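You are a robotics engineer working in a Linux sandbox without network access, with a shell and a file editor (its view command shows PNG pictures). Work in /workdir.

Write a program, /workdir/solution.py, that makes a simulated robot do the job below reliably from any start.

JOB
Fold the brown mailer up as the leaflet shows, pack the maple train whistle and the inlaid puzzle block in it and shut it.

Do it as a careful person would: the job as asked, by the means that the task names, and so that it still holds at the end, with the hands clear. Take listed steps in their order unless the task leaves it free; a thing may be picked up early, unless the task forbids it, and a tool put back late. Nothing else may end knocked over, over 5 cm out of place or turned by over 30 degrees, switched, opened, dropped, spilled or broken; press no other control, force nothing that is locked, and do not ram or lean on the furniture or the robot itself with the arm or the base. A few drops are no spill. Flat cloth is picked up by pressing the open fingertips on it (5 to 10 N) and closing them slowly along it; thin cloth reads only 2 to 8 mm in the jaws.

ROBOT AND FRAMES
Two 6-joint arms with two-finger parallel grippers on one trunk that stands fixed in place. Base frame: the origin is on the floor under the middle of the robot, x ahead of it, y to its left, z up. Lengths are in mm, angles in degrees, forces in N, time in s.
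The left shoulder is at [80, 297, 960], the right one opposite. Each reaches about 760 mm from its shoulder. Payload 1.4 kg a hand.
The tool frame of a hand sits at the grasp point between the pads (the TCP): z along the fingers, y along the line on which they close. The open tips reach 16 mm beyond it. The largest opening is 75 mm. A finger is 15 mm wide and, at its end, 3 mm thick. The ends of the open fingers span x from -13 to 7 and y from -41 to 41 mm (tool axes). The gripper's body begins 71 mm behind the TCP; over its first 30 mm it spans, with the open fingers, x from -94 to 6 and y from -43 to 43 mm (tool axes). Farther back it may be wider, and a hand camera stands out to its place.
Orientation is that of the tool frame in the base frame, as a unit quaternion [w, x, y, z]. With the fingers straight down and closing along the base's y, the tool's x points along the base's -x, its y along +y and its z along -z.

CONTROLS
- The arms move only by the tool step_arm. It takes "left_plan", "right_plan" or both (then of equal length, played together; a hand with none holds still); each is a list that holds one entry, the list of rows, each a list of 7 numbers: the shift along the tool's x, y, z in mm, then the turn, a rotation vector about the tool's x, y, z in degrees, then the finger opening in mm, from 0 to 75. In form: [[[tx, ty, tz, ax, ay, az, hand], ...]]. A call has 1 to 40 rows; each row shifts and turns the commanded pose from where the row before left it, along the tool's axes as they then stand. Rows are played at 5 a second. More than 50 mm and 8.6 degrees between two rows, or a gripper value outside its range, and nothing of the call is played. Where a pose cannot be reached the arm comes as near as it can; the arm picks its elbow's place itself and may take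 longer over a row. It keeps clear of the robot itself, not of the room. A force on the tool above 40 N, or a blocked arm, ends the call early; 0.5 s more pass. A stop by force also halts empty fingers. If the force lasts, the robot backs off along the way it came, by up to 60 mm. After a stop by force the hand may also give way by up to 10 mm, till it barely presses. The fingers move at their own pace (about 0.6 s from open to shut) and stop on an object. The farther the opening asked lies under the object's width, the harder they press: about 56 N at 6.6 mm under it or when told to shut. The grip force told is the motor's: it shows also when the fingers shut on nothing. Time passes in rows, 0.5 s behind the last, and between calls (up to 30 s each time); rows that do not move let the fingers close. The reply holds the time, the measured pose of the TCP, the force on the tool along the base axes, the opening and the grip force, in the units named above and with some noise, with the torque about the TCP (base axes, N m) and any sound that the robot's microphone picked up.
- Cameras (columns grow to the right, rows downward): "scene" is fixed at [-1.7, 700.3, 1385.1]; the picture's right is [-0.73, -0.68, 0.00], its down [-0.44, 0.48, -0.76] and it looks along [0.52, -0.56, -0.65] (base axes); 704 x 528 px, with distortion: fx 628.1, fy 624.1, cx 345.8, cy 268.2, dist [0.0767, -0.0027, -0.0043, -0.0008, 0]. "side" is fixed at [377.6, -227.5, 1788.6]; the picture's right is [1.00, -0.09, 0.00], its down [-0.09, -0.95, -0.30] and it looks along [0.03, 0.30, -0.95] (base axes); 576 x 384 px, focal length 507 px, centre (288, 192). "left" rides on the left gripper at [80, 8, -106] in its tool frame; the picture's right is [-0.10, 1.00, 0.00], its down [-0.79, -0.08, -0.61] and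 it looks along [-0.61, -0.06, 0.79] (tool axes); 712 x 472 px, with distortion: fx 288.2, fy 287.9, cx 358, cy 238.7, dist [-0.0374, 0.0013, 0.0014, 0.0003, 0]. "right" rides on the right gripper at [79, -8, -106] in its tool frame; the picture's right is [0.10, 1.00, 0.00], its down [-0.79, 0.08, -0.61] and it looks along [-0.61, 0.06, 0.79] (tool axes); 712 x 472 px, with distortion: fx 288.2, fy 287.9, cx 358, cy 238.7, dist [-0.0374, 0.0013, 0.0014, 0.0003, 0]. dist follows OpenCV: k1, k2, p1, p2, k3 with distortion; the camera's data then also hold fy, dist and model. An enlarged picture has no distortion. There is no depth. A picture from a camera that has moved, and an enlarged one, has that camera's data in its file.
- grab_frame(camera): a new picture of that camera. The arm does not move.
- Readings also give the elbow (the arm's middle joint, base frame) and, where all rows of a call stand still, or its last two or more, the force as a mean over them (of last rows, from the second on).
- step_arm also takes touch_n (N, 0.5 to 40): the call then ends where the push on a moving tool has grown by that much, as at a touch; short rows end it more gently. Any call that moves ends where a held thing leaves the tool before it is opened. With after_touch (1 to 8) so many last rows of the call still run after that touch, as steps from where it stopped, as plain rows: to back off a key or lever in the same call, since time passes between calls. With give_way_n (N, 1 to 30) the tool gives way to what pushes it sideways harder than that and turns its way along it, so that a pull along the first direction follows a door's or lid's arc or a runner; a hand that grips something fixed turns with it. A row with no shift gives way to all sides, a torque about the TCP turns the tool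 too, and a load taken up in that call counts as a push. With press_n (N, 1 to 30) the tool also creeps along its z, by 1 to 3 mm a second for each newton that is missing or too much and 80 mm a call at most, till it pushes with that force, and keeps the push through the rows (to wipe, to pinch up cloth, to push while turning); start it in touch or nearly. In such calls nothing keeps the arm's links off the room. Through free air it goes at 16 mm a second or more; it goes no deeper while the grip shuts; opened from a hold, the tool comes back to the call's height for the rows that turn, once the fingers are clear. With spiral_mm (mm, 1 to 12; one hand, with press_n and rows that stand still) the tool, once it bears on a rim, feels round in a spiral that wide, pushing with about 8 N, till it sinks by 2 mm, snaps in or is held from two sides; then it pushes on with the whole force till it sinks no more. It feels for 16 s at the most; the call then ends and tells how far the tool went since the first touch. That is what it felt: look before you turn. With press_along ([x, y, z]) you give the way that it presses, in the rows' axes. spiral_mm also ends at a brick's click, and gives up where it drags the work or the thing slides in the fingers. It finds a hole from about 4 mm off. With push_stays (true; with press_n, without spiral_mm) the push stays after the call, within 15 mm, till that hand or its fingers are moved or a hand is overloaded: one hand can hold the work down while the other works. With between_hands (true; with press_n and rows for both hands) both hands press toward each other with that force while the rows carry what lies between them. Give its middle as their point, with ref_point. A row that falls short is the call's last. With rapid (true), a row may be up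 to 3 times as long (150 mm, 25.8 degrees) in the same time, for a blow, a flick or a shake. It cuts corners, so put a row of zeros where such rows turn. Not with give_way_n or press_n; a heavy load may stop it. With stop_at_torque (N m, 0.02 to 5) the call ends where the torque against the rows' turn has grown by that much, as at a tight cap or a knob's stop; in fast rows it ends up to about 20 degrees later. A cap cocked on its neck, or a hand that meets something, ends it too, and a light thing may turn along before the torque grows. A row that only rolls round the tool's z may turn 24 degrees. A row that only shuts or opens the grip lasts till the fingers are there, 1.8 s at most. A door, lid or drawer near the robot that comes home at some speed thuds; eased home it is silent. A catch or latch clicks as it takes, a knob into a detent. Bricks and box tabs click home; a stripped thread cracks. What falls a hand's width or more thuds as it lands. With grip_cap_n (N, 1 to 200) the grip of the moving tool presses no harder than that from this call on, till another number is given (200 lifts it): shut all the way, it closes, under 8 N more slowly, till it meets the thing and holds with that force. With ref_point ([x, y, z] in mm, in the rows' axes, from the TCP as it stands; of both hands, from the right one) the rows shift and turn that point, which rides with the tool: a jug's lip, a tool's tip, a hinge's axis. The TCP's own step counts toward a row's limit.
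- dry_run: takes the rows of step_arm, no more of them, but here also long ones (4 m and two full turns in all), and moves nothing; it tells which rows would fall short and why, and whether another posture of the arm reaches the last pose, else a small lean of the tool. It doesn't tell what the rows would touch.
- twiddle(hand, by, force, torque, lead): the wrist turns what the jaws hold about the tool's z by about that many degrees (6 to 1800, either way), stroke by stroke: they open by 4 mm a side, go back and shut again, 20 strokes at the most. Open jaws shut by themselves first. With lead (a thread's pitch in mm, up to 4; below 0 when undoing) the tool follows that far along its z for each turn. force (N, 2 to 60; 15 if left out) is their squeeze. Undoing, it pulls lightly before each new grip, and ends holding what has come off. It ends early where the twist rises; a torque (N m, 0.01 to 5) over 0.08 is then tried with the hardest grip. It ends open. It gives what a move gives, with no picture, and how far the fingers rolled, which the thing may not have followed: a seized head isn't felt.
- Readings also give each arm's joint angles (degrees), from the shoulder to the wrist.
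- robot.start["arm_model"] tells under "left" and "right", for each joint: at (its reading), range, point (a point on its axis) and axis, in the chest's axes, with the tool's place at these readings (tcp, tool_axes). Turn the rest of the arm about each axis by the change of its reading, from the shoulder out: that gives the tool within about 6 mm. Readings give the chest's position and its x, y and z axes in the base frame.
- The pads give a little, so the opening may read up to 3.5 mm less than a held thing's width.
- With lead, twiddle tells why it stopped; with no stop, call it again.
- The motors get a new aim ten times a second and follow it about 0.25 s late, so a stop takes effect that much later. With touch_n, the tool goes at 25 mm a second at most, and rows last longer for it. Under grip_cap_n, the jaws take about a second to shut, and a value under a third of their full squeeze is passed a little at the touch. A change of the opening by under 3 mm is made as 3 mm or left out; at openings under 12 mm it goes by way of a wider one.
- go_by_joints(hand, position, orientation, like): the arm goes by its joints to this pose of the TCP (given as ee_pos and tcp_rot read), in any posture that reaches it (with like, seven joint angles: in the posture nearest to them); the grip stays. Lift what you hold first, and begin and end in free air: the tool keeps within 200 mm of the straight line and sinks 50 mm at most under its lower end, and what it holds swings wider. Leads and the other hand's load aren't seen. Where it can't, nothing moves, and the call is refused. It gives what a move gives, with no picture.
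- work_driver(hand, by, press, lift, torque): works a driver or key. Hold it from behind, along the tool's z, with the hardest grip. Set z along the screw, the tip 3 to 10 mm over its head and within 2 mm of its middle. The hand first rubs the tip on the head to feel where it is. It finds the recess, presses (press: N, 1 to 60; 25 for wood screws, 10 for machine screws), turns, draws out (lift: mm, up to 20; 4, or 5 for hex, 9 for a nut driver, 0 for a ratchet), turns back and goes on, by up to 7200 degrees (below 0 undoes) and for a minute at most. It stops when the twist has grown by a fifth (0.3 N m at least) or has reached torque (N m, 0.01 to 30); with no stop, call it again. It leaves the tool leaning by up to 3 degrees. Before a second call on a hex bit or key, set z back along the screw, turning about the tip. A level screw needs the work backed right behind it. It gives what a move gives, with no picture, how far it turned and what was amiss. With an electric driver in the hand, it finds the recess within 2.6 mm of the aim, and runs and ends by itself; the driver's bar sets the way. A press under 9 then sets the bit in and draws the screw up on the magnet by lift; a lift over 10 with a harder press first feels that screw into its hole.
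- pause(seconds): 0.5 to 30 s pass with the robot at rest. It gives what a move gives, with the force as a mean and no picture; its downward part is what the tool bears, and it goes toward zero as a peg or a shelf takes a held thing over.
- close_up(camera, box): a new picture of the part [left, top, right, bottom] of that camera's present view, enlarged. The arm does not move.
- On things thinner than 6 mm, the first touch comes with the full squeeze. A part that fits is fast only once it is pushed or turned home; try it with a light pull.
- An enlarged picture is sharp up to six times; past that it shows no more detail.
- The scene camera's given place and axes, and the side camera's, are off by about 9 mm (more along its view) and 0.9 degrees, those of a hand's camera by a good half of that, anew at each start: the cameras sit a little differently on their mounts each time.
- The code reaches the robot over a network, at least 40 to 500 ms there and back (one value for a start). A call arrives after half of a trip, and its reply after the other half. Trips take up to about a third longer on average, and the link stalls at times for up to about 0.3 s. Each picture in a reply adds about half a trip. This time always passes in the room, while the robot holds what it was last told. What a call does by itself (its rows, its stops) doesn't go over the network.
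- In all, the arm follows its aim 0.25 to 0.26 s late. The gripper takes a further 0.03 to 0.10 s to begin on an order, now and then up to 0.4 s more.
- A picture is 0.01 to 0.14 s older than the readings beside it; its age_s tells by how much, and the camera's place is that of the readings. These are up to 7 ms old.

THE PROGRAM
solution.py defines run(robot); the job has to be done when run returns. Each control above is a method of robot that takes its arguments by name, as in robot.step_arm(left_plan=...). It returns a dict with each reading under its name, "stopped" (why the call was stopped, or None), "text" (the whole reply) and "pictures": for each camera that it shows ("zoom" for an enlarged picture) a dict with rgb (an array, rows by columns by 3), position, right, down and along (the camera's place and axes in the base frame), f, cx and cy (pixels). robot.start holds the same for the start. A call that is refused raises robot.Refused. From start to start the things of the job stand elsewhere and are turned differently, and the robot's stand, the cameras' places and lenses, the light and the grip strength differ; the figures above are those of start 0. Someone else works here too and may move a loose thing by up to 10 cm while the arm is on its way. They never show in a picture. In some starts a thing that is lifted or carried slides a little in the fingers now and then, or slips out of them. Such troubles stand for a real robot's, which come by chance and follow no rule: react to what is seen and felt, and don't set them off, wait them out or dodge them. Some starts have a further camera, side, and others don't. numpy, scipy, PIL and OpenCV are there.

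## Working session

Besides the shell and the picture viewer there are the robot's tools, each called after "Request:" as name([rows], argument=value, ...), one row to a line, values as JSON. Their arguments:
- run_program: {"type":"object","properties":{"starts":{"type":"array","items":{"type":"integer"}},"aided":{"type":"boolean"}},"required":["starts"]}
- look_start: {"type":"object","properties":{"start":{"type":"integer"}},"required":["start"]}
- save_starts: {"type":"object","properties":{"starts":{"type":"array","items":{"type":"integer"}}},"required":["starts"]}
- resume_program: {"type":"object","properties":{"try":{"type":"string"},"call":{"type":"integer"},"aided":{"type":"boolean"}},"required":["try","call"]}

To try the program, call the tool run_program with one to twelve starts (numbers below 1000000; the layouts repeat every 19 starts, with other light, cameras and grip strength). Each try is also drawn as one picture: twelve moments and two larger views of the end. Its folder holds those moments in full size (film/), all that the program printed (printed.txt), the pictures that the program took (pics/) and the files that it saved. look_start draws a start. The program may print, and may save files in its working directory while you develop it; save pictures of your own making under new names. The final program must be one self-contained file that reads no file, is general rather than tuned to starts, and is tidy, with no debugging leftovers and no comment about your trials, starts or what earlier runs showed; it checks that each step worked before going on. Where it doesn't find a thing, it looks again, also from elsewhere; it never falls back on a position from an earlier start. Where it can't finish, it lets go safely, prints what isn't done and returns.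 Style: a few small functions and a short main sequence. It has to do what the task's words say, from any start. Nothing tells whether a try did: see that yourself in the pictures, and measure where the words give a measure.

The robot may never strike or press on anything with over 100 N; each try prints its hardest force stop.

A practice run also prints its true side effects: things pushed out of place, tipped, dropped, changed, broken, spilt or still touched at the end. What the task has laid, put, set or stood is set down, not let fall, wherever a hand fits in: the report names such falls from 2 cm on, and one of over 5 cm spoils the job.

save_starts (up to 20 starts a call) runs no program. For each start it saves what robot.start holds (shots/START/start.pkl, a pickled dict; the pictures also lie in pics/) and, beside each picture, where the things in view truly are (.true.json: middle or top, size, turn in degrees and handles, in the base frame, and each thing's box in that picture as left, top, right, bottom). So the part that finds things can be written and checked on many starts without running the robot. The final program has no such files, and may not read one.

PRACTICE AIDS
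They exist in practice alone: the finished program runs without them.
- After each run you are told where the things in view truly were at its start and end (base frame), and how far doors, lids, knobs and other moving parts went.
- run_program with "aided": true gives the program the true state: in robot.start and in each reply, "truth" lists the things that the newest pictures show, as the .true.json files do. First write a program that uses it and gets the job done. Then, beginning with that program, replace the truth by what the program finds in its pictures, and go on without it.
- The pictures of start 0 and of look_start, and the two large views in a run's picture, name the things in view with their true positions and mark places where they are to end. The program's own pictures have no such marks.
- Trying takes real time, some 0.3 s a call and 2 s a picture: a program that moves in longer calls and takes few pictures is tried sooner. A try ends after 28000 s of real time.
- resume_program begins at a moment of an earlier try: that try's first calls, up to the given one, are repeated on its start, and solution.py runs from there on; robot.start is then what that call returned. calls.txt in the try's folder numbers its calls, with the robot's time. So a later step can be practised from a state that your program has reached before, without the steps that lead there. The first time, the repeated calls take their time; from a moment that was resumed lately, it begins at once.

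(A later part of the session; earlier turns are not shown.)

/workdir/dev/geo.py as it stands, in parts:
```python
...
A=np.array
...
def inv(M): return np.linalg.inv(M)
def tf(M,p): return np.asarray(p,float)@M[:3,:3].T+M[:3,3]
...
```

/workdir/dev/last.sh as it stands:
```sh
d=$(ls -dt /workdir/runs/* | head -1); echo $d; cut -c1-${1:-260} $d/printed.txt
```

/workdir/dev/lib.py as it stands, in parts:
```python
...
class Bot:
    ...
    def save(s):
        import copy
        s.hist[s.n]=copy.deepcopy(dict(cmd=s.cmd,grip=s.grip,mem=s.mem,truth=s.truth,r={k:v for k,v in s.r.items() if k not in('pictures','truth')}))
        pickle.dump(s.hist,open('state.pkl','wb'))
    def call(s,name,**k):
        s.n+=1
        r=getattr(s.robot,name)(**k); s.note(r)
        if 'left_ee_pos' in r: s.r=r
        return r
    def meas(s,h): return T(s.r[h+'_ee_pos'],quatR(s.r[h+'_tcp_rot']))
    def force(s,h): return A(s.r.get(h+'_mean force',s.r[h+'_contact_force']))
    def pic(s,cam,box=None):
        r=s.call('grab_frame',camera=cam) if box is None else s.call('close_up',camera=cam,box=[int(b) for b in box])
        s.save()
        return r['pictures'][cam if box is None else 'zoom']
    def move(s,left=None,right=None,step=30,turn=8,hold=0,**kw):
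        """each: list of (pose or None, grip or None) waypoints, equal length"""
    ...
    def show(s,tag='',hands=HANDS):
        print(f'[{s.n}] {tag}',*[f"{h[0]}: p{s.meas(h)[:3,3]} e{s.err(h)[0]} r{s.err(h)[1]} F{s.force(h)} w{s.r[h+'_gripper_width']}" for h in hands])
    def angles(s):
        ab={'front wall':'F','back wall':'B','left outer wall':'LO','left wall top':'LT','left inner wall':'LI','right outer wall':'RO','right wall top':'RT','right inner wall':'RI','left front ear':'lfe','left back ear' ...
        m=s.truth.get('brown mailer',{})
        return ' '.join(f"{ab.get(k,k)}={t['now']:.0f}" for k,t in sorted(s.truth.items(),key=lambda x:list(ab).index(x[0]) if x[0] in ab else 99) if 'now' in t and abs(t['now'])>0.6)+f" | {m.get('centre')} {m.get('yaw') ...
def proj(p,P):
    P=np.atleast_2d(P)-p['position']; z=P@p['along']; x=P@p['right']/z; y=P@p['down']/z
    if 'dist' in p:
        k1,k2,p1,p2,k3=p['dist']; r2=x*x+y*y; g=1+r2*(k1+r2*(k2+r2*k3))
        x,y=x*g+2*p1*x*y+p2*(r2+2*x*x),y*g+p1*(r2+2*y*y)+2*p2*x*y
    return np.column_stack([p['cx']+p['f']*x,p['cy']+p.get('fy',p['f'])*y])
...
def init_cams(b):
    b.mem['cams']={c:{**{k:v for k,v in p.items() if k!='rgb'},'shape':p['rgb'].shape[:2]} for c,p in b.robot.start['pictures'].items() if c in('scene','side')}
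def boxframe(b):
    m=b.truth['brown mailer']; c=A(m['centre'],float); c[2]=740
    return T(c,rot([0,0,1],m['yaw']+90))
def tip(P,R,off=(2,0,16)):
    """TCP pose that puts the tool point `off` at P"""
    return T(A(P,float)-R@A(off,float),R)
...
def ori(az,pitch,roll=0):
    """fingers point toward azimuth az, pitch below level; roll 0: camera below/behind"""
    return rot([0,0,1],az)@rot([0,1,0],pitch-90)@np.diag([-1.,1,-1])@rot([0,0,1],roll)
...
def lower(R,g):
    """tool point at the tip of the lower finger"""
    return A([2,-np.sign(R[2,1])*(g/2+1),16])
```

View /workdir/my/m.png

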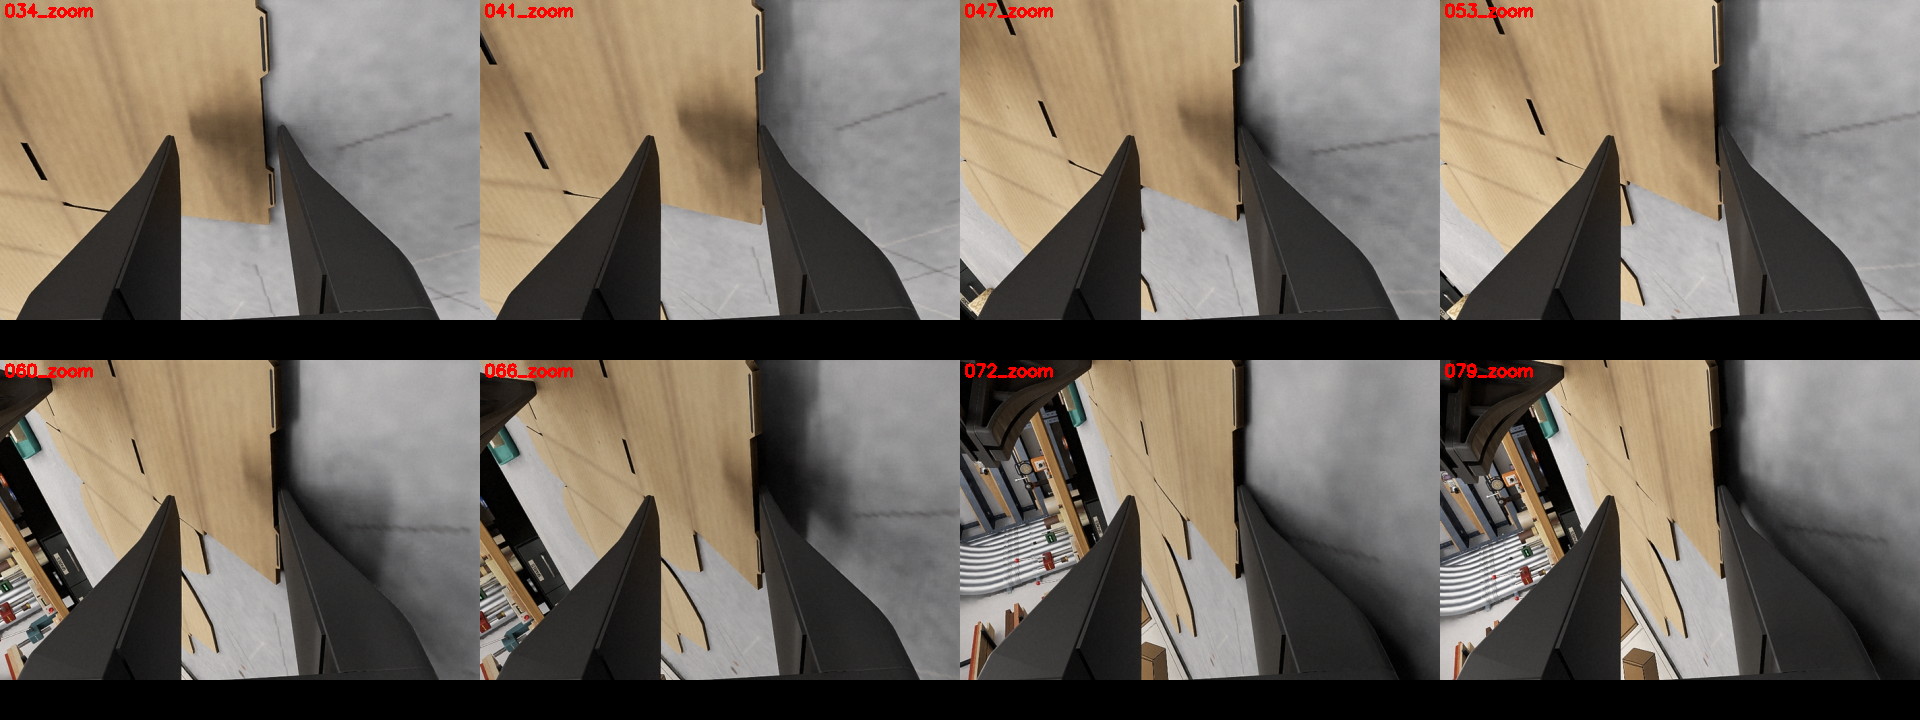

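```bash
cd /workdir; cat > /workdir/solution.py << 'EOF'
import sys; sys.path.insert(0,'/workdir/dev')
from lib import *
def run(robot):
    b=Bot(robot,('009_start11',50)); 
    B=boxframe(b); Ro=ori(-90,40,-90); off=lower(Ro,40)
    P=lambda y,z: B@tip([0,y,z],Ro,off)
    def st(tag): print(b.n,tag,tf(inv(B)@b.meas('left'),off),b.force('left'),b.angles().split('|')[0])
    b.move(left=P(190,40),hold=2,step=5); st('a')
    b.move(left=P(175,60),hold=2,step=5); st('b')
    b.move(left=P(160,75),hold=2,step=5); st('c')
    b.pic('left')
    b.move(left=[P(200,50),P(240,30)],hold=2,step=10); st('out')
    b.call('pause',seconds=10); st('10s')
    b.pic('left')
    Ro=ori(-90,30,-90); off=A([2,0,16])
    b.move(left=(P(240,8),0),hold=2)
    b.move(left=P(150,10),hold=2,step=10); st('under')
    b.pic('left')
    for a in (30,60,90,110):
        b.move(left=P(92+40*np.cos(np.radians(a)),40*np.sin(np.radians(a))),hold=2,step=8); st(a)
        b.move(left=P(160,12),hold=2,step=10); st('out')
    b.call('pause',seconds=10); st('10s')
    b.pic('left')
EOF
```

```text
(no output)
```

Request:
resume_program(try="009_start11", call=50, aided=true)

```text
start 11: the program ran to its end; ended at 139 s after 20 calls; force stops 0; side effects: toy mailer is still touched; picture: runs/010_start11/film.png
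truly, at the start (base frame, mm): brown mailer middle [356.0, 51.0, 741.0], turned -96.0 degrees; maple train whistle middle [396.0, -294.0, 752.0], turned -162.0 degrees; brown mailer inside top [360.0, 51.0, 743.0], turned -96.0 degrees; inlaid puzzle block middle [418.0, -378.0, 752.0], turned -169.0 degrees; brown mailer front wall middle [268.0, 61.0, 741.0], turned to 0.0 degrees (shut 90.0, open 0.0); brown mailer right front ear middle [256.0, -60.0, 741.0], turned to -0.0 degrees (shut 90.0, open 0.0); brown mailer right outer wall middle [342.0, -76.0, 741.0], turned to -0.0 degrees (shut 90.0, open 0.0); brown mailer left front ear middle [282.0, 181.0, 741.0], turned to -0.0 degrees (shut 90.0, open 0.0); brown mailer right wall top middle [339.0, -109.0, 741.0], turned to 0.0 degrees (shut 90.0, open 0.0); brown mailer left outer wall middle [370.0, 178.0, 741.0], turned to -0.0 degrees (shut 90.0, open 0.0); brown mailer back wall middle [444.0, 41.0, 741.0], turned to -0.0 degrees (shut 90.0, open 0.0); brown mailer right inner wall middle [335.0, -141.0, 741.0], turned to 0.0 degrees (shut 90.0, open 0.0); brown mailer right back ear middle [430.0, -79.0, 741.0], turned to 0.0 degrees (shut 90.0, open 0.0); brown mailer left wall top middle [373.0, 211.0, 741.0], turned to 0.0 degrees (shut 90.0, open 0.0); order tray middle [407.0, -337.0, 746.0], turned -165.0 degrees; brown mailer left back ear middle [456.0, 162.0, 741.0], turned to 0.0 degrees (shut 90.0, open 0.0)
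truly, at the end (base frame, mm): brown mailer middle [358.0, 52.0, 741.0], turned -96.0 degrees; maple train whistle middle [396.0, -294.0, 752.0], turned -162.0 degrees; brown mailer inside top [362.0, 52.0, 743.0], turned -96.0 degrees; inlaid puzzle block middle [418.0, -378.0, 752.0], turned -169.0 degrees; brown mailer left wall top middle [372.0, 186.0, 793.0], turned to 0.2 degrees (shut 90.0, open 0.0); brown mailer left outer wall middle [370.0, 167.0, 766.0], turned to 54.7 degrees (shut 90.0, open 0.0); brown mailer left inner wall middle [374.0, 204.0, 819.0], turned to 0.2 degrees (shut 90.0, open 0.0); brown mailer right outer wall middle [344.0, -75.0, 742.0], turned to 0.0 degrees (shut 90.0, open 0.0); brown mailer left back ear middle [457.0, 163.0, 742.0], turned to 0.0 degrees (shut 90.0, open 0.0); brown mailer back wall middle [446.0, 42.0, 741.0], turned to 0.0 degrees (shut 90.0, open 0.0); brown mailer front wall middle [270.0, 61.0, 742.0], turned to 0.0 degrees (shut 90.0, open 0.0); brown mailer left front ear middle [284.0, 182.0, 742.0], turned to 0.0 degrees (shut 90.0, open 0.0); brown mailer right back ear middle [431.0, -78.0, 742.0], turned to 0.0 degrees (shut 90.0, open 0.0); brown mailer right wall top middle [340.0, -108.0, 742.0], turned to -0.0 degrees (shut 90.0, open 0.0); brown mailer right front ear middle [258.0, -59.0, 742.0], turned to 0.0 degrees (shut 90.0, open 0.0); brown mailer right inner wall middle [337.0, -140.0, 742.0], turned to -0.0 degrees (shut 90.0, open 0.0)
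truly, parts that move: brown mailer front wall turns from 90 (shut) to 0 (open) degrees: 0 at the start, 0 to 0 on the way, 0 at the end; brown mailer right front ear turns from 90 (shut) to 0 (open) degrees: -0 at the start, -0 to -0 on the way, 0 at the end; brown mailer right outer wall turns from 90 (shut) to 0 (open) degrees: -0 at the start, -0 to -0 on the way, 0 at the end; brown mailer left front ear turns from 90 (shut) to 0 (open) degrees: -0 at the start, -0 to -0 on the way, 0 at the end; brown mailer right wall top turns from 90 (shut) to 0 (open) degrees: 0 at the start, 0 to 0 on the way, -0 at the end; brown mailer left outer wall turns from 90 (shut) to 0 (open) degrees: -0 at the start, -0 to 111 on the way, 54.7 at the end; brown mailer back wall turns from 90 (shut) to 0 (open) degrees: -0 at the start, -0 to -0 on the way, 0 at the end; brown mailer right inner wall turns from 90 (shut) to 0 (open) degrees: 0 at the start, 0 to 0 on the way, -0 at the end
51 a [  4.  208.4  29.2] [ 3.   5.9 -0.8] LO=8 LT=9 LI=9 
52 b [  3.6 191.8  51.1] [ 2.8  5.2 -0.7] LO=18 LT=14 LI=11 
53 c [  0.5 169.5  66.1] [ 2.4  2.9 -1. ] LO=36 LT=11 LI=8 
55 out [  1.4 239.1  32.8] [-2.6 -1.9  1. ] LO=15 LT=3 LI=1 
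56 10s [  1.5 239.3  32.7] [-1.8 -1.3  0.7] LO=15 LT=3 LI=1 
59 under [ -3.  153.9   3.7] [ 2.6  2.  -2. ] LO=26 LT=5 LI=3 
61 30 [ -2.  134.7  16.2] [ 1.5  4.9 -0.3] LO=33 LT=10 LI=7 
62 out [  1.5 161.2  14. ] [-2.4 -1.5  1.3] LO=26 LT=6 LI=4 
63 60 [  0.1 123.2  28.5] [ 2.6  6.1 -1.1] LO=51 LI=-2 
64 out [  0.8 159.8  15.1] [-2.5 -1.7  1.1] LO=29 LT=4 LI=2 
65 90 [-2.2 99.6 30.6] [ 2.1  3.7 -2.2] LO=86 
66 out [  0.9 159.3  14.2] [-2.  -2.   1.4] LO=41 
67 110 [ 0.9 84.6 32. ] [ 2.5  2.9 -1.3] LO=111 
68 out [  1.4 158.6  14. ] [-1.5 -1.4  1.2] LO=55 
69 10s [  1.6 158.8  13.8] [-1.5 -1.   1. ] LO=55
```

```bash
cd /workdir; dev/mont.py -c 4 -w 480
```

```text
/workdir/runs/010_start11 4
```

View /workdir/my/m.png

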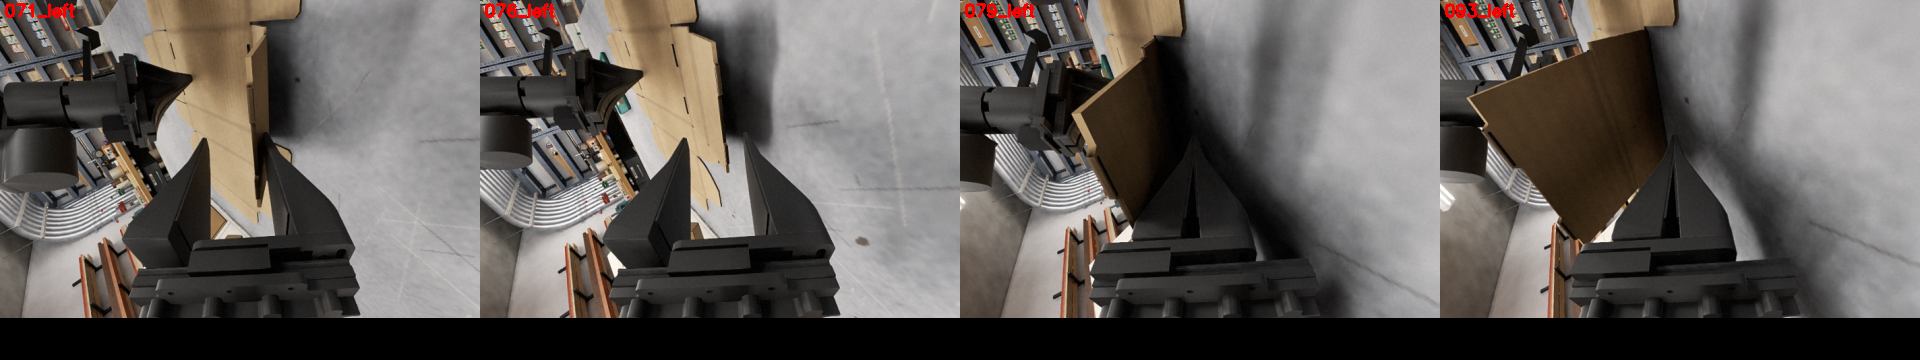

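```bash
cd /workdir; cat > /workdir/solution.py << 'EOF'
import sys; sys.path.insert(0,'/workdir/dev')
from lib import *
def run(robot):
    b=Bot(robot,('010_start11',64)); 
    B=boxframe(b); Ro=ori(-90,30,-90); off=A([2,0,16])
    P=lambda y,z,Ro=Ro: B@tip([0,y,z],Ro,off)
    def st(tag): print(b.n,tag,tf(inv(B)@b.meas('left'),off),b.force('left'),b.angles().split('|')[0])
    b.move(left=P(220,12),hold=2,step=10); st('out')
    def arc(a): return P(92+42*np.cos(np.radians(a)),42*np.sin(np.radians(a))+4)
    for a,t in ((90,0),(90,30),(90,0),(90,0),(110,0),(130,0)):
        b.move(left=[P(150,10)]+[arc(x) for x in range(30,a+1,20)],hold=2,step=10); st(a)
        if t: b.call('pause',seconds=t); st('held')
        b.move(left=[P(130,25),P(210,12)],hold=4,step=10); st('out')
    b.call('pause',seconds=30); st('30s')
    b.pic('left')
    b.move(left=[P(150,10),arc(50),arc(70),arc(90),P(60,45,ori(-90,45,-90)),P(45,30,ori(-90,60,-90))],hold=2,step=10); st('far')
    b.pic('left')
    b.move(left=[P(45,15,ori(-90,70,-90))],hold=2,step=10); st('far')
    b.pic('left')
    b.move(left=[P(80,50,ori(-90,50,-90)),P(130,35),P(210,12)],hold=4,step=10); st('out')
    b.pic('left')
EOF
```

```text
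(no output)
```

Request:
resume_program(try="010_start11", call=64, aided=true)

```text
start 11: the program ran to its end; ended at 249 s after 22 calls; force stops 0; side effects: toy mailer is still touched; toy mailer left inner is still touched; picture: runs/011_start11/film.png
truly, at the start (base frame, mm): brown mailer middle [356.0, 51.0, 741.0], turned -96.0 degrees; maple train whistle middle [396.0, -294.0, 752.0], turned -162.0 degrees; brown mailer inside top [360.0, 51.0, 743.0], turned -96.0 degrees; inlaid puzzle block middle [418.0, -378.0, 752.0], turned -169.0 degrees; brown mailer front wall middle [268.0, 61.0, 741.0], turned to 0.0 degrees (shut 90.0, open 0.0); brown mailer right front ear middle [256.0, -60.0, 741.0], turned to -0.0 degrees (shut 90.0, open 0.0); brown mailer right outer wall middle [342.0, -76.0, 741.0], turned to -0.0 degrees (shut 90.0, open 0.0); brown mailer left front ear middle [282.0, 181.0, 741.0], turned to -0.0 degrees (shut 90.0, open 0.0); brown mailer right wall top middle [339.0, -109.0, 741.0], turned to 0.0 degrees (shut 90.0, open 0.0); brown mailer left outer wall middle [370.0, 178.0, 741.0], turned to -0.0 degrees (shut 90.0, open 0.0); brown mailer back wall middle [444.0, 41.0, 741.0], turned to -0.0 degrees (shut 90.0, open 0.0); brown mailer right inner wall middle [335.0, -141.0, 741.0], turned to 0.0 degrees (shut 90.0, open 0.0); brown mailer right back ear middle [430.0, -79.0, 741.0], turned to 0.0 degrees (shut 90.0, open 0.0); brown mailer left wall top middle [373.0, 211.0, 741.0], turned to 0.0 degrees (shut 90.0, open 0.0); order tray middle [407.0, -337.0, 746.0], turned -165.0 degrees; brown mailer left back ear middle [456.0, 162.0, 741.0], turned to 0.0 degrees (shut 90.0, open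 0.0)
truly, at the end (base frame, mm): brown mailer middle [359.0, 53.0, 741.0], turned -96.0 degrees; maple train whistle middle [396.0, -294.0, 752.0], turned -162.0 degrees; brown mailer inside top [363.0, 53.0, 743.0], turned -96.0 degrees; inlaid puzzle block middle [418.0, -378.0, 752.0], turned -169.0 degrees; brown mailer right outer wall middle [345.0, -74.0, 742.0], turned to 0.0 degrees (shut 90.0, open 0.0); brown mailer left inner wall middle [362.0, 83.0, 808.0], turned to 1.5 degrees (shut 90.0, open 0.0); brown mailer back wall middle [447.0, 44.0, 741.0], turned to 0.0 degrees (shut 90.0, open 0.0); brown mailer front wall middle [271.0, 62.0, 741.0], turned to 0.0 degrees (shut 90.0, open 0.0); brown mailer left wall top middle [364.0, 107.0, 786.0], turned to 1.8 degrees (shut 90.0, open 0.0); brown mailer right back ear middle [433.0, -76.0, 742.0], turned to 0.0 degrees (shut 90.0, open 0.0); brown mailer right wall top middle [342.0, -107.0, 742.0], turned to -0.0 degrees (shut 90.0, open 0.0); brown mailer right front ear middle [259.0, -58.0, 742.0], turned to 0.0 degrees (shut 90.0, open 0.0); brown mailer left outer wall middle [367.0, 130.0, 763.0], turned to 134.4 degrees (shut 90.0, open 0.0); brown mailer left back ear middle [458.0, 164.0, 742.0], turned to 0.0 degrees (shut 90.0, open 0.0); brown mailer left front ear middle [285.0, 183.0, 742.0], turned to 0.0 degrees (shut 90.0, open 0.0); brown mailer right inner wall middle [339.0, -139.0, 742.0], turned to -0.0 degrees (shut 90.0, open 0.0)
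truly, parts that move: brown mailer front wall turns from 90 (shut) to 0 (open) degrees: 0 at the start, 0 to 0 on the way, 0 at the end; brown mailer right front ear turns from 90 (shut) to 0 (open) degrees: -0 at the start, -0 to -0 on the way, 0 at the end; brown mailer right outer wall turns from 90 (shut) to 0 (open) degrees: -0 at the start, -0 to -0 on the way, 0 at the end; brown mailer left front ear turns from 90 (shut) to 0 (open) degrees: -0 at the start, -0 to -0 on the way, 0 at the end; brown mailer right wall top turns from 90 (shut) to 0 (open) degrees: 0 at the start, 0 to 0 on the way, -0 at the end; brown mailer left outer wall turns from 90 (shut) to 0 (open) degrees: -0 at the start, -0 to 141.7 on the way, 134.4 at the end; brown mailer back wall turns from 90 (shut) to 0 (open) degrees: -0 at the start, -0 to -0 on the way, 0 at the end; brown mailer right inner wall turns from 90 (shut) to 0 (open) degrees: 0 at the start, 0 to 0 on the way, -0 at the end
65 out [  2.2 219.9  15.1] [-1.9 -1.5  1.3] LO=22 LT=3 LI=1 
66 90 [ -0.6 101.   37.4] [ 2.5  3.1 -2.3] LO=85 LT=2 
67 out [  1.6 209.3  15.8] [-1.5 -1.1  1.2] LO=41 LT=2 
68 90 [-1.7 99.2 37.1] [ 2.8  3.4 -2.2] LO=88 LT=2 
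69 held [-1.9 98.3 38.2] [ 1.8  2.6 -1.3] LO=90 LT=2 
70 out [  2.5 209.2  15.5] [-2.  -1.5  1.4] LO=50 LT=2 
71 90 [-0.7 98.3 37.7] [ 2.6  2.8 -2.1] LO=90 LT=2 
72 out [  1.3 210.3  14.5] [-2.3 -1.7  1.4] LO=50 LT=2 
73 90 [-0.9 99.3 37.4] [ 2.6  2.7 -1.5] LO=88 LT=2 
74 out [  2.3 210.7  15.1] [-2.  -1.6  1.4] LO=50 LT=2 
75 110 [-0.1 85.3 35.3] [ 2.3  2.7 -1.3] LO=109 LT=2 
76 out [  1.6 211.3  15.7] [-2.1 -1.3  1. ] LO=56 LT=2 
77 130 [ 0.1 74.  31.7] [ 0.8  3.2 -0. ] LO=126 LI=-1 
78 out [  1.3 210.6  14.3] [-2.  -1.4  1.8] LO=64 LI=-1 
79 30s [  1.4 211.2  13.9] [-1.5 -1.2  1. ] LO=64 LI=-1 
81 far [ 1.8 59.3 30.9] [0.9 6.2 5. ] LO=141 LT=1 LI=1 
83 far [ 2.  58.4 29.8] [ 0.6  7.4 12.6] LO=142 LT=1 LI=1 
85 out [  1.7 210.6  13.7] [-2.1 -1.9  1.4] LO=134 LT=2 LI=2
```

```bash
cd /workdir; dev/mont.py -c 4 -w 480
```

```text
/workdir/runs/011_start11 4
```

View /workdir/my/m.png

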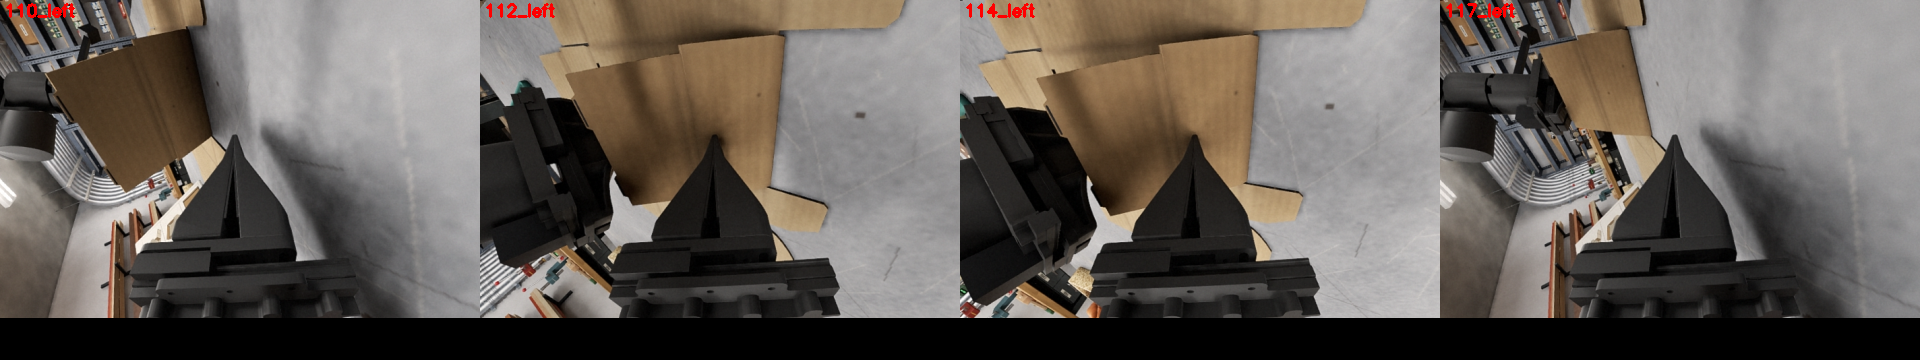

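```bash
cd /workdir
cat > dev/top.py << 'EOF'
import sys; sys.path.insert(0,'/workdir/dev')
from lib import *
def rect(p,xs,ys,z=742):
    X,Y=np.meshgrid(xs,ys,indexing='ij'); P=np.stack([X,Y,0*X+z],-1).reshape(-1,3)
    uv=proj(p,P).reshape(*X.shape,2).astype(np.float32)
    return cv2.remap(p['rgb'][...,::-1].copy(),uv[...,0],uv[...,1],cv2.INTER_LINEAR)
if __name__=='__main__':
    ims=[]; k=3
    for s in range(19):
        d=pickle.load(open(f'/workdir/shots/{s}/start.pkl','rb'))
        xs=np.arange(950,-50,-k); ys=np.arange(650,-550,-k)
        a=rect(d['pictures']['side'],xs,ys); c=rect(d['pictures']['scene'],xs,ys)
        m=(a.max(2)<75)&(c.max(2)>a.max(2)); a[m]=c[m]
        for x,y in ((60,300),(60,-300),(400,0)): cv2.drawMarker(a,(int((650-y)/k),int((950-x)/k)),(0,0,255),0,10)
        cv2.putText(a,str(s),(5,25),0,0.9,(0,0,255),2); ims.append(a)
    ims.append(ims[0]*0)
    cv2.imwrite('/workdir/my/m.png',np.vstack([np.hstack(ims[i:i+5]) for i in range(0,20,5)]))
EOF
python3 dev/top.py
```

```text
(no output)
```

View /workdir/my/m.png

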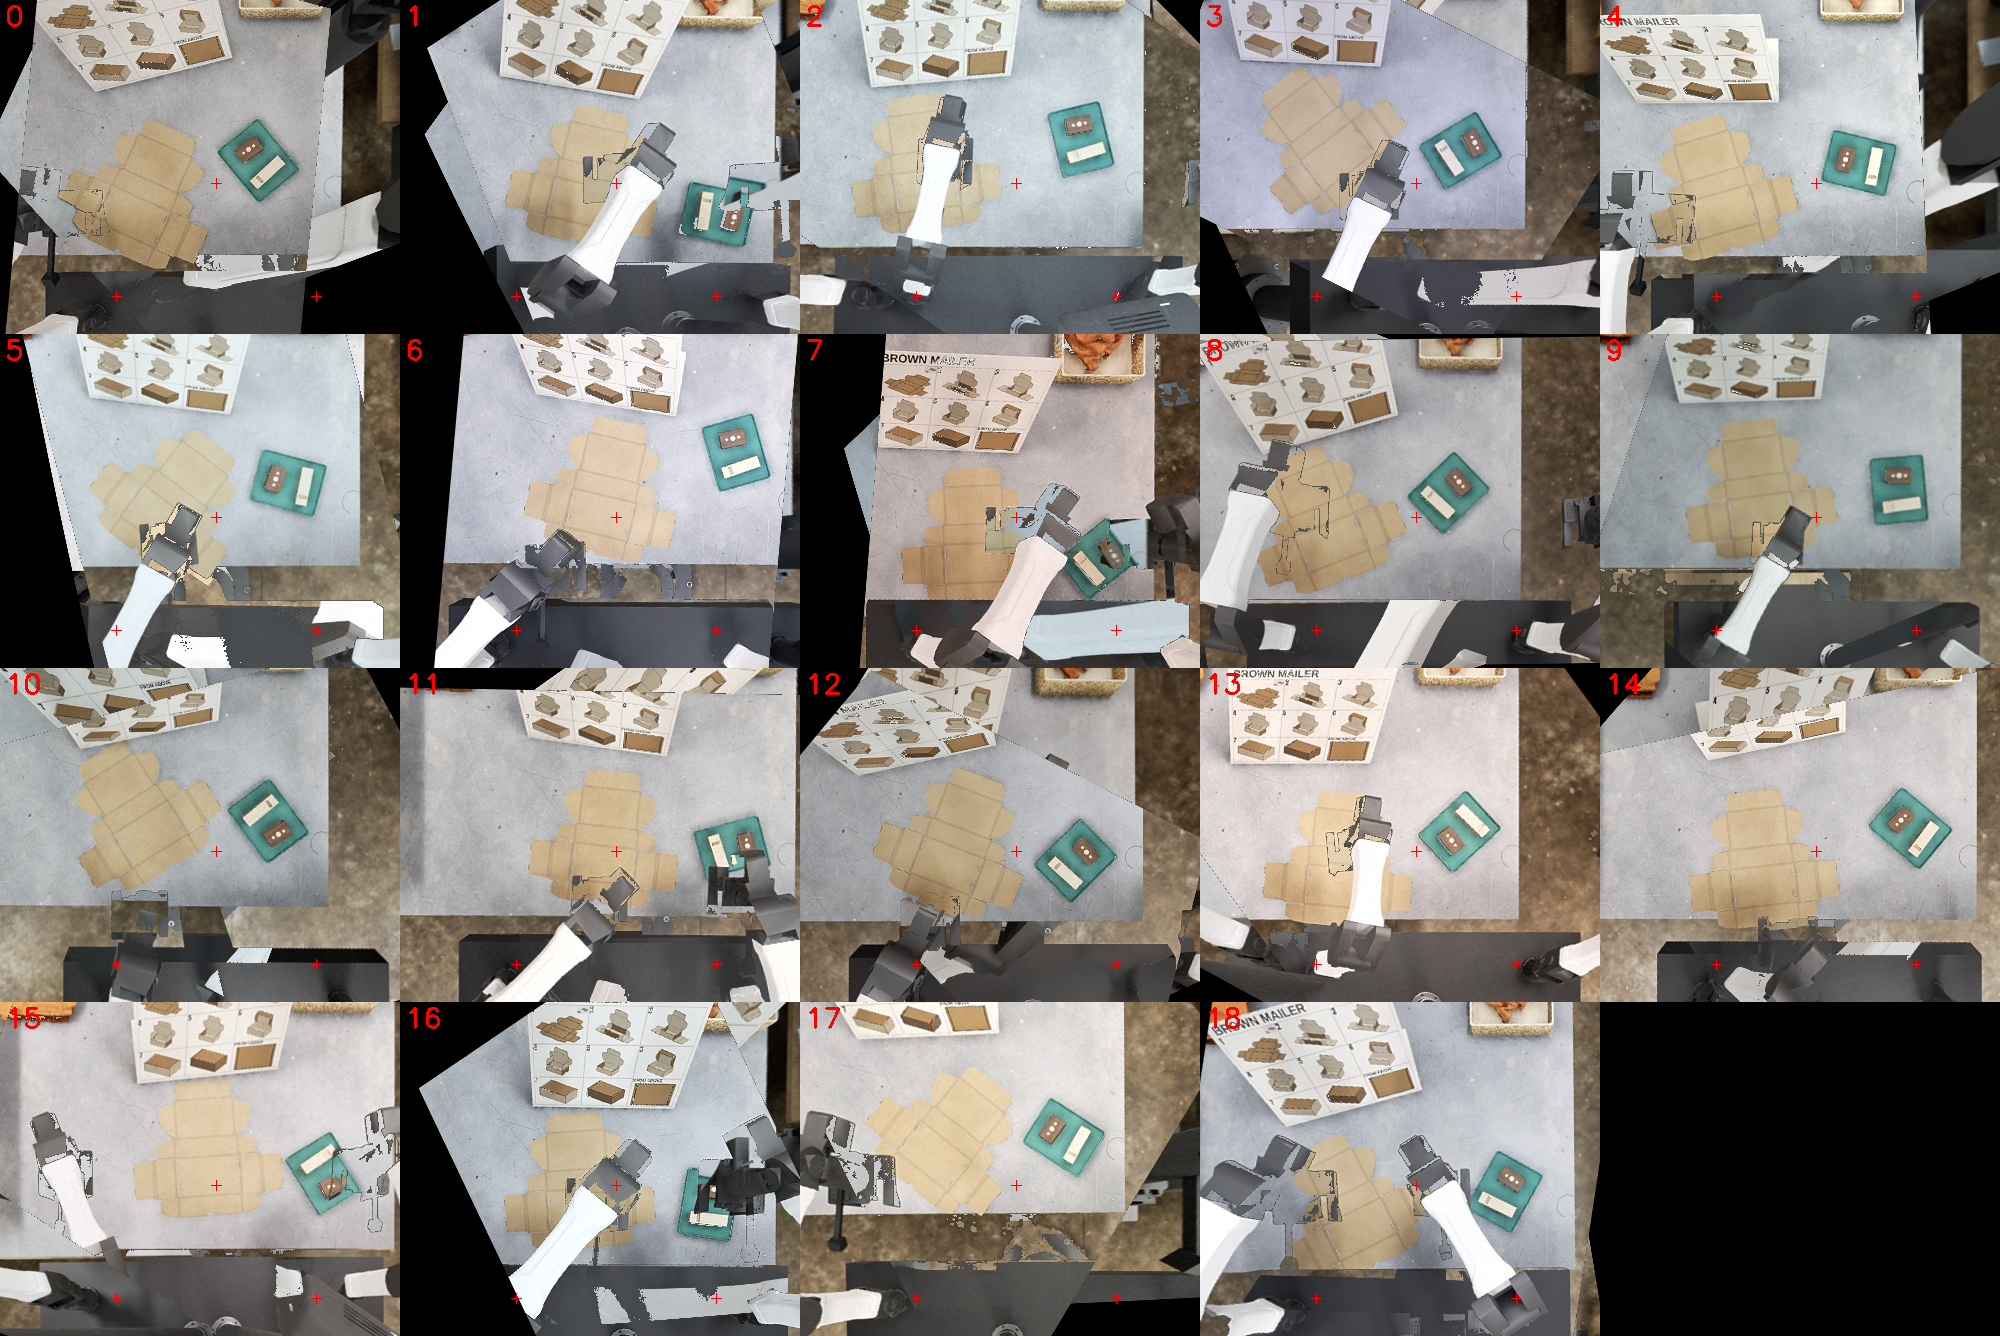

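```bash
cd /workdir; cat >> dev/lib.py << 'EOF'
def cs(a): return A([np.cos(np.radians(a)),np.sin(np.radians(a))])
EOF
cat > /workdir/solution.py << 'EOF'
import sys; sys.path.insert(0,'/workdir/dev')
from lib import *
def run(robot):
    b=Bot(robot); init_cams(b); B=boxframe(b)
    Ro=ori(0,78,90); 
    if Ro[1,0]<0: Ro=ori(0,78,-90)
    off=A([2,0,16]); Y=40
    P=lambda x,z,Ro=Ro: B@tip([x,Y,z],Ro,off)
    def st(tag): print(b.n,tag,tf(inv(B)@b.meas('left'),off),b.force('left'),b.angles())
    b.move(left=(P(-130,120),0))
    Rr=ori(90,55,0)
    b.move(right=[(B@tip([30,-80,150],Rr),40),B@tip([30,-50,20],Rr)],hold=2)
    b.move(right=B@tip([30,-50,-25],Rr),hold=2,step=8); b.show('hold')
    b.move(left=[P(-130,15)],hold=1)
    b.move(left=P(-130,-6),hold=2); st('down')
    b.move(left=P(-95,-4),hold=2,step=5); st('in')
    b.pic('left')
    for x,z in ((-95,10),(-93,22),(-85,30),(-70,35),(-56,40)):
        b.move(left=P(x,z),hold=2,step=3); st('up')
    b.pic('left')
    def arc(a): return P(-56-40*cs(a)[0],40*cs(a)[1])
    b.move(left=[arc(a) for a in (110,130,150,170)],hold=2,step=8); st('arc')
    for t in (0,10,30,60,120):
        b.move(left=P(-18,-12),hold=2,step=8); st('press')
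        if t==0: b.pic('left'); b.pic('right')
        for k in range(0,t,30): b.call('pause',seconds=min(30,t-k))
        b.move(left=[arc(150),arc(120),arc(90),P(-100,45)],hold=4,step=8); st(f'out {t}')
        if t<120: b.move(left=[arc(90),arc(120),arc(150)],step=8)
    b.call('pause',seconds=30); st('later')
    b.pic('left'); b.pic('right')
EOF
```

```text
(no output)
```

Request:
run_program(starts=[11], aided=true)

```text
start 11: the program ran to its end; ended at 336 s after 41 calls; force stops 0; side effects: toy mailer is still touched; picture: runs/012_start11/film.png
truly, at the start (base frame, mm): brown mailer middle [356.0, 51.0, 741.0], turned -96.0 degrees; maple train whistle middle [396.0, -294.0, 752.0], turned -162.0 degrees; brown mailer inside top [360.0, 51.0, 743.0], turned -96.0 degrees; inlaid puzzle block middle [418.0, -378.0, 752.0], turned -169.0 degrees; brown mailer front wall middle [268.0, 61.0, 741.0], turned to 0.0 degrees (shut 90.0, open 0.0); brown mailer right front ear middle [256.0, -60.0, 741.0], turned to -0.0 degrees (shut 90.0, open 0.0); brown mailer right outer wall middle [342.0, -76.0, 741.0], turned to -0.0 degrees (shut 90.0, open 0.0); brown mailer left front ear middle [282.0, 181.0, 741.0], turned to -0.0 degrees (shut 90.0, open 0.0); brown mailer right wall top middle [339.0, -109.0, 741.0], turned to 0.0 degrees (shut 90.0, open 0.0); brown mailer left outer wall middle [370.0, 178.0, 741.0], turned to -0.0 degrees (shut 90.0, open 0.0); brown mailer back wall middle [444.0, 41.0, 741.0], turned to -0.0 degrees (shut 90.0, open 0.0); brown mailer right inner wall middle [335.0, -141.0, 741.0], turned to 0.0 degrees (shut 90.0, open 0.0); brown mailer right back ear middle [430.0, -79.0, 741.0],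 turned to 0.0 degrees (shut 90.0, open 0.0); brown mailer left wall top middle [373.0, 211.0, 741.0], turned to 0.0 degrees (shut 90.0, open 0.0); order tray middle [407.0, -337.0, 746.0], turned -165.0 degrees; brown mailer left back ear middle [456.0, 162.0, 741.0], turned to 0.0 degrees (shut 90.0, open 0.0)
truly, at the end (base frame, mm): brown mailer middle [369.0, 62.0, 741.0], turned -96.0 degrees; maple train whistle middle [396.0, -294.0, 752.0], turned -162.0 degrees; brown mailer inside top [373.0, 62.0, 743.0], turned -96.0 degrees; inlaid puzzle block middle [418.0, -378.0, 752.0], turned -169.0 degrees; brown mailer right outer wall middle [356.0, -65.0, 742.0], turned to 0.1 degrees (shut 90.0, open 0.0); brown mailer right back ear middle [443.0, -67.0, 742.0], turned to 0.1 degrees (shut 90.0, open 0.0); brown mailer back wall middle [457.0, 53.0, 742.0], turned to 0.0 degrees (shut 90.0, open 0.0); brown mailer right wall top middle [352.0, -98.0, 742.0], turned to -0.0 degrees (shut 90.0, open 0.0); brown mailer front wall middle [281.0, 71.0, 742.0], turned to 0.0 degrees (shut 90.0, open 0.0); brown mailer left front ear middle [294.0, 191.0, 742.0], turned to -0.0 degrees (shut 90.0, open 0.0); brown mailer right front ear middle [270.0, -50.0, 742.0], turned to 0.0 degrees (shut 90.0, open 0.0); brown mailer right inner wall middle [349.0, -130.0, 742.0], turned to -0.0 degrees (shut 90.0, open 0.0); brown mailer right lid wing middle [533.0, -64.0, 742.0], turned to 0.0 degrees (shut 90.0, open 0.0); brown mailer lid middle [543.0, 44.0, 742.0], turned to -0.0 degrees (shut 90.0, open 0.0); brown mailer left outer wall middle [382.0, 189.0, 741.0], turned to 0.0 degrees (shut 90.0, open 0.0); brown mailer left back ear middle [468.0, 174.0, 742.0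], turned to 0.0 degrees (shut 90.0, open 0.0)
truly, parts that move: brown mailer front wall turns from 90 (shut) to 0 (open) degrees: 0 at the start, 0 to 0 on the way, 0 at the end; brown mailer right front ear turns from 90 (shut) to 0 (open) degrees: -0 at the start, -0 to -0 on the way, 0 at the end; brown mailer right outer wall turns from 90 (shut) to 0 (open) degrees: -0 at the start, -0 to 0.1 on the way, 0.1 at the end; brown mailer left front ear turns from 90 (shut) to 0 (open) degrees: -0 at the start, -0 to -0 on the way, -0 at the end; brown mailer right wall top turns from 90 (shut) to 0 (open) degrees: 0 at the start, 0 to 0 on the way, -0 at the end; brown mailer left outer wall turns from 90 (shut) to 0 (open) degrees: -0 at the start, -0 to -0 on the way, 0 at the end; brown mailer back wall turns from 90 (shut) to 0 (open) degrees: -0 at the start, -0 to -0 on the way, 0 at the end; brown mailer right inner wall turns from 90 (shut) to 0 (open) degrees: 0 at the start, 0 to 0 on the way, -0 at the end
[3] hold l: p[227.8 102.9 875.5] e[ 0.4  0.2 -0.2] r[0.1 0.2 0.1] F[ 0.6 -0.4 -0.1] w0.0 r: p[388.7  -1.1 760.9] e[ 8.9  8.3 31.6] r[ 2.6 -1.4  0.2] F[-4.9 -6.3 16.4] w40.0
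5 down [-128.5   38.3   44.4] [-0.3  0.3  2.2]  | [361.0, 57.0, 741.0] -96.0 t0
6 in [-94.5  42.2  43.6] [-1.8  1.2  0.6]  | [361.0, 57.0, 741.0] -96.0 t0
8 up [-95.9  44.7  51.7] [-0.1  0.2 -1.7]  | [361.0, 57.0, 741.0] -96.0 t0
9 up [-94.9  44.6  64.5] [-0.4 -0.3 -1.9]  | [361.0, 58.0, 741.0] -96.0 t0
10 up [-86.3  43.5  72.9] [-0.6  0.4 -1.3]  | [361.0, 58.0, 741.0] -96.0 t0
11 up [-69.5  42.9  81.6] [-1.9  1.9  0. ]  | [361.0, 58.0, 741.0] -96.0 t0
12 up [-55.6  41.9  86.8] [-2.1  1.6  0.2]  | [361.0, 58.0, 741.0] -96.0 t0
14 arc [-18.   43.5  55.3] [-2.   1.2  1.2]  | [361.0, 58.0, 741.0] -96.0 t0
15 press [-16.2  41.5  53.5] [-5.6  4.8 14. ]  | [361.0, 58.0, 741.0] -96.0 t0
18 out 0 [-98.5  39.8  88.4] [ 1.4 -1.4 -0.6]  | [362.0, 58.0, 741.0] -96.0 t0
20 press [-17.2  40.4  52.8] [-6.   4.1 12.5]  | [362.0, 59.0, 741.0] -96.0 t0
22 out 10 [-97.8  39.1  90. ] [ 1.3 -1.6 -0.6]  | [363.0, 59.0, 741.0] -96.0 t0
24 press [-15.9  39.2  52.8] [-5.3  3.8 12.9]  | [363.0, 59.0, 741.0] -96.0 t0
26 out 30 [-97.6  40.4  88.8] [ 1.5 -1.3 -0.5]  | [364.0, 60.0, 741.0] -96.0 t0
28 press [-16.3  40.   52.4] [-5.   4.  11.3]  | [364.0, 60.0, 741.0] -96.0 t0
31 out 60 [-98.   40.7  89.2] [ 1.3 -1.2 -0.3]  | [366.0, 60.0, 741.0] -96.0 t0
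33 press [-16.1  39.2  51.7] [-5.3  3.6 11.3]  | [366.0, 60.0, 741.0] -96.0 t0
38 out 120 [-98.8  39.7  88.8] [ 1.4 -1.8 -0.9]  | [368.0, 61.0, 741.0] -96.0 t0
39 later [-99.5  40.3  88.6] [ 1.1 -1.2 -0.5]  | [369.0, 62.0, 741.0] -96.0 t0
```

```bash
cd /workdir; dev/last.sh | head -4; dev/mont.py -c 3 -w 560
```

```text
/workdir/runs/012_start11
[3] hold l: p[227.8 102.9 875.5] e[ 0.4  0.2 -0.2] r[0.1 0.2 0.1] F[ 0.6 -0.4 -0.1] w0.0 r: p[388.7  -1.1 760.9] e[ 8.9  8.3 31.6] r[ 2.6 -1.4  0.2] F[-4.9 -6.3 16.4] w40.0
5 down [-128.5   38.3   44.4] [-0.3  0.3  2.2]  | [361.0, 57.0, 741.0] -96.0 t0
6 in [-94.5  42.2  43.6] [-1.8  1.2  0.6]  | [361.0, 57.0, 741.0] -96.0 t0
/workdir/runs/012_start11 6
```

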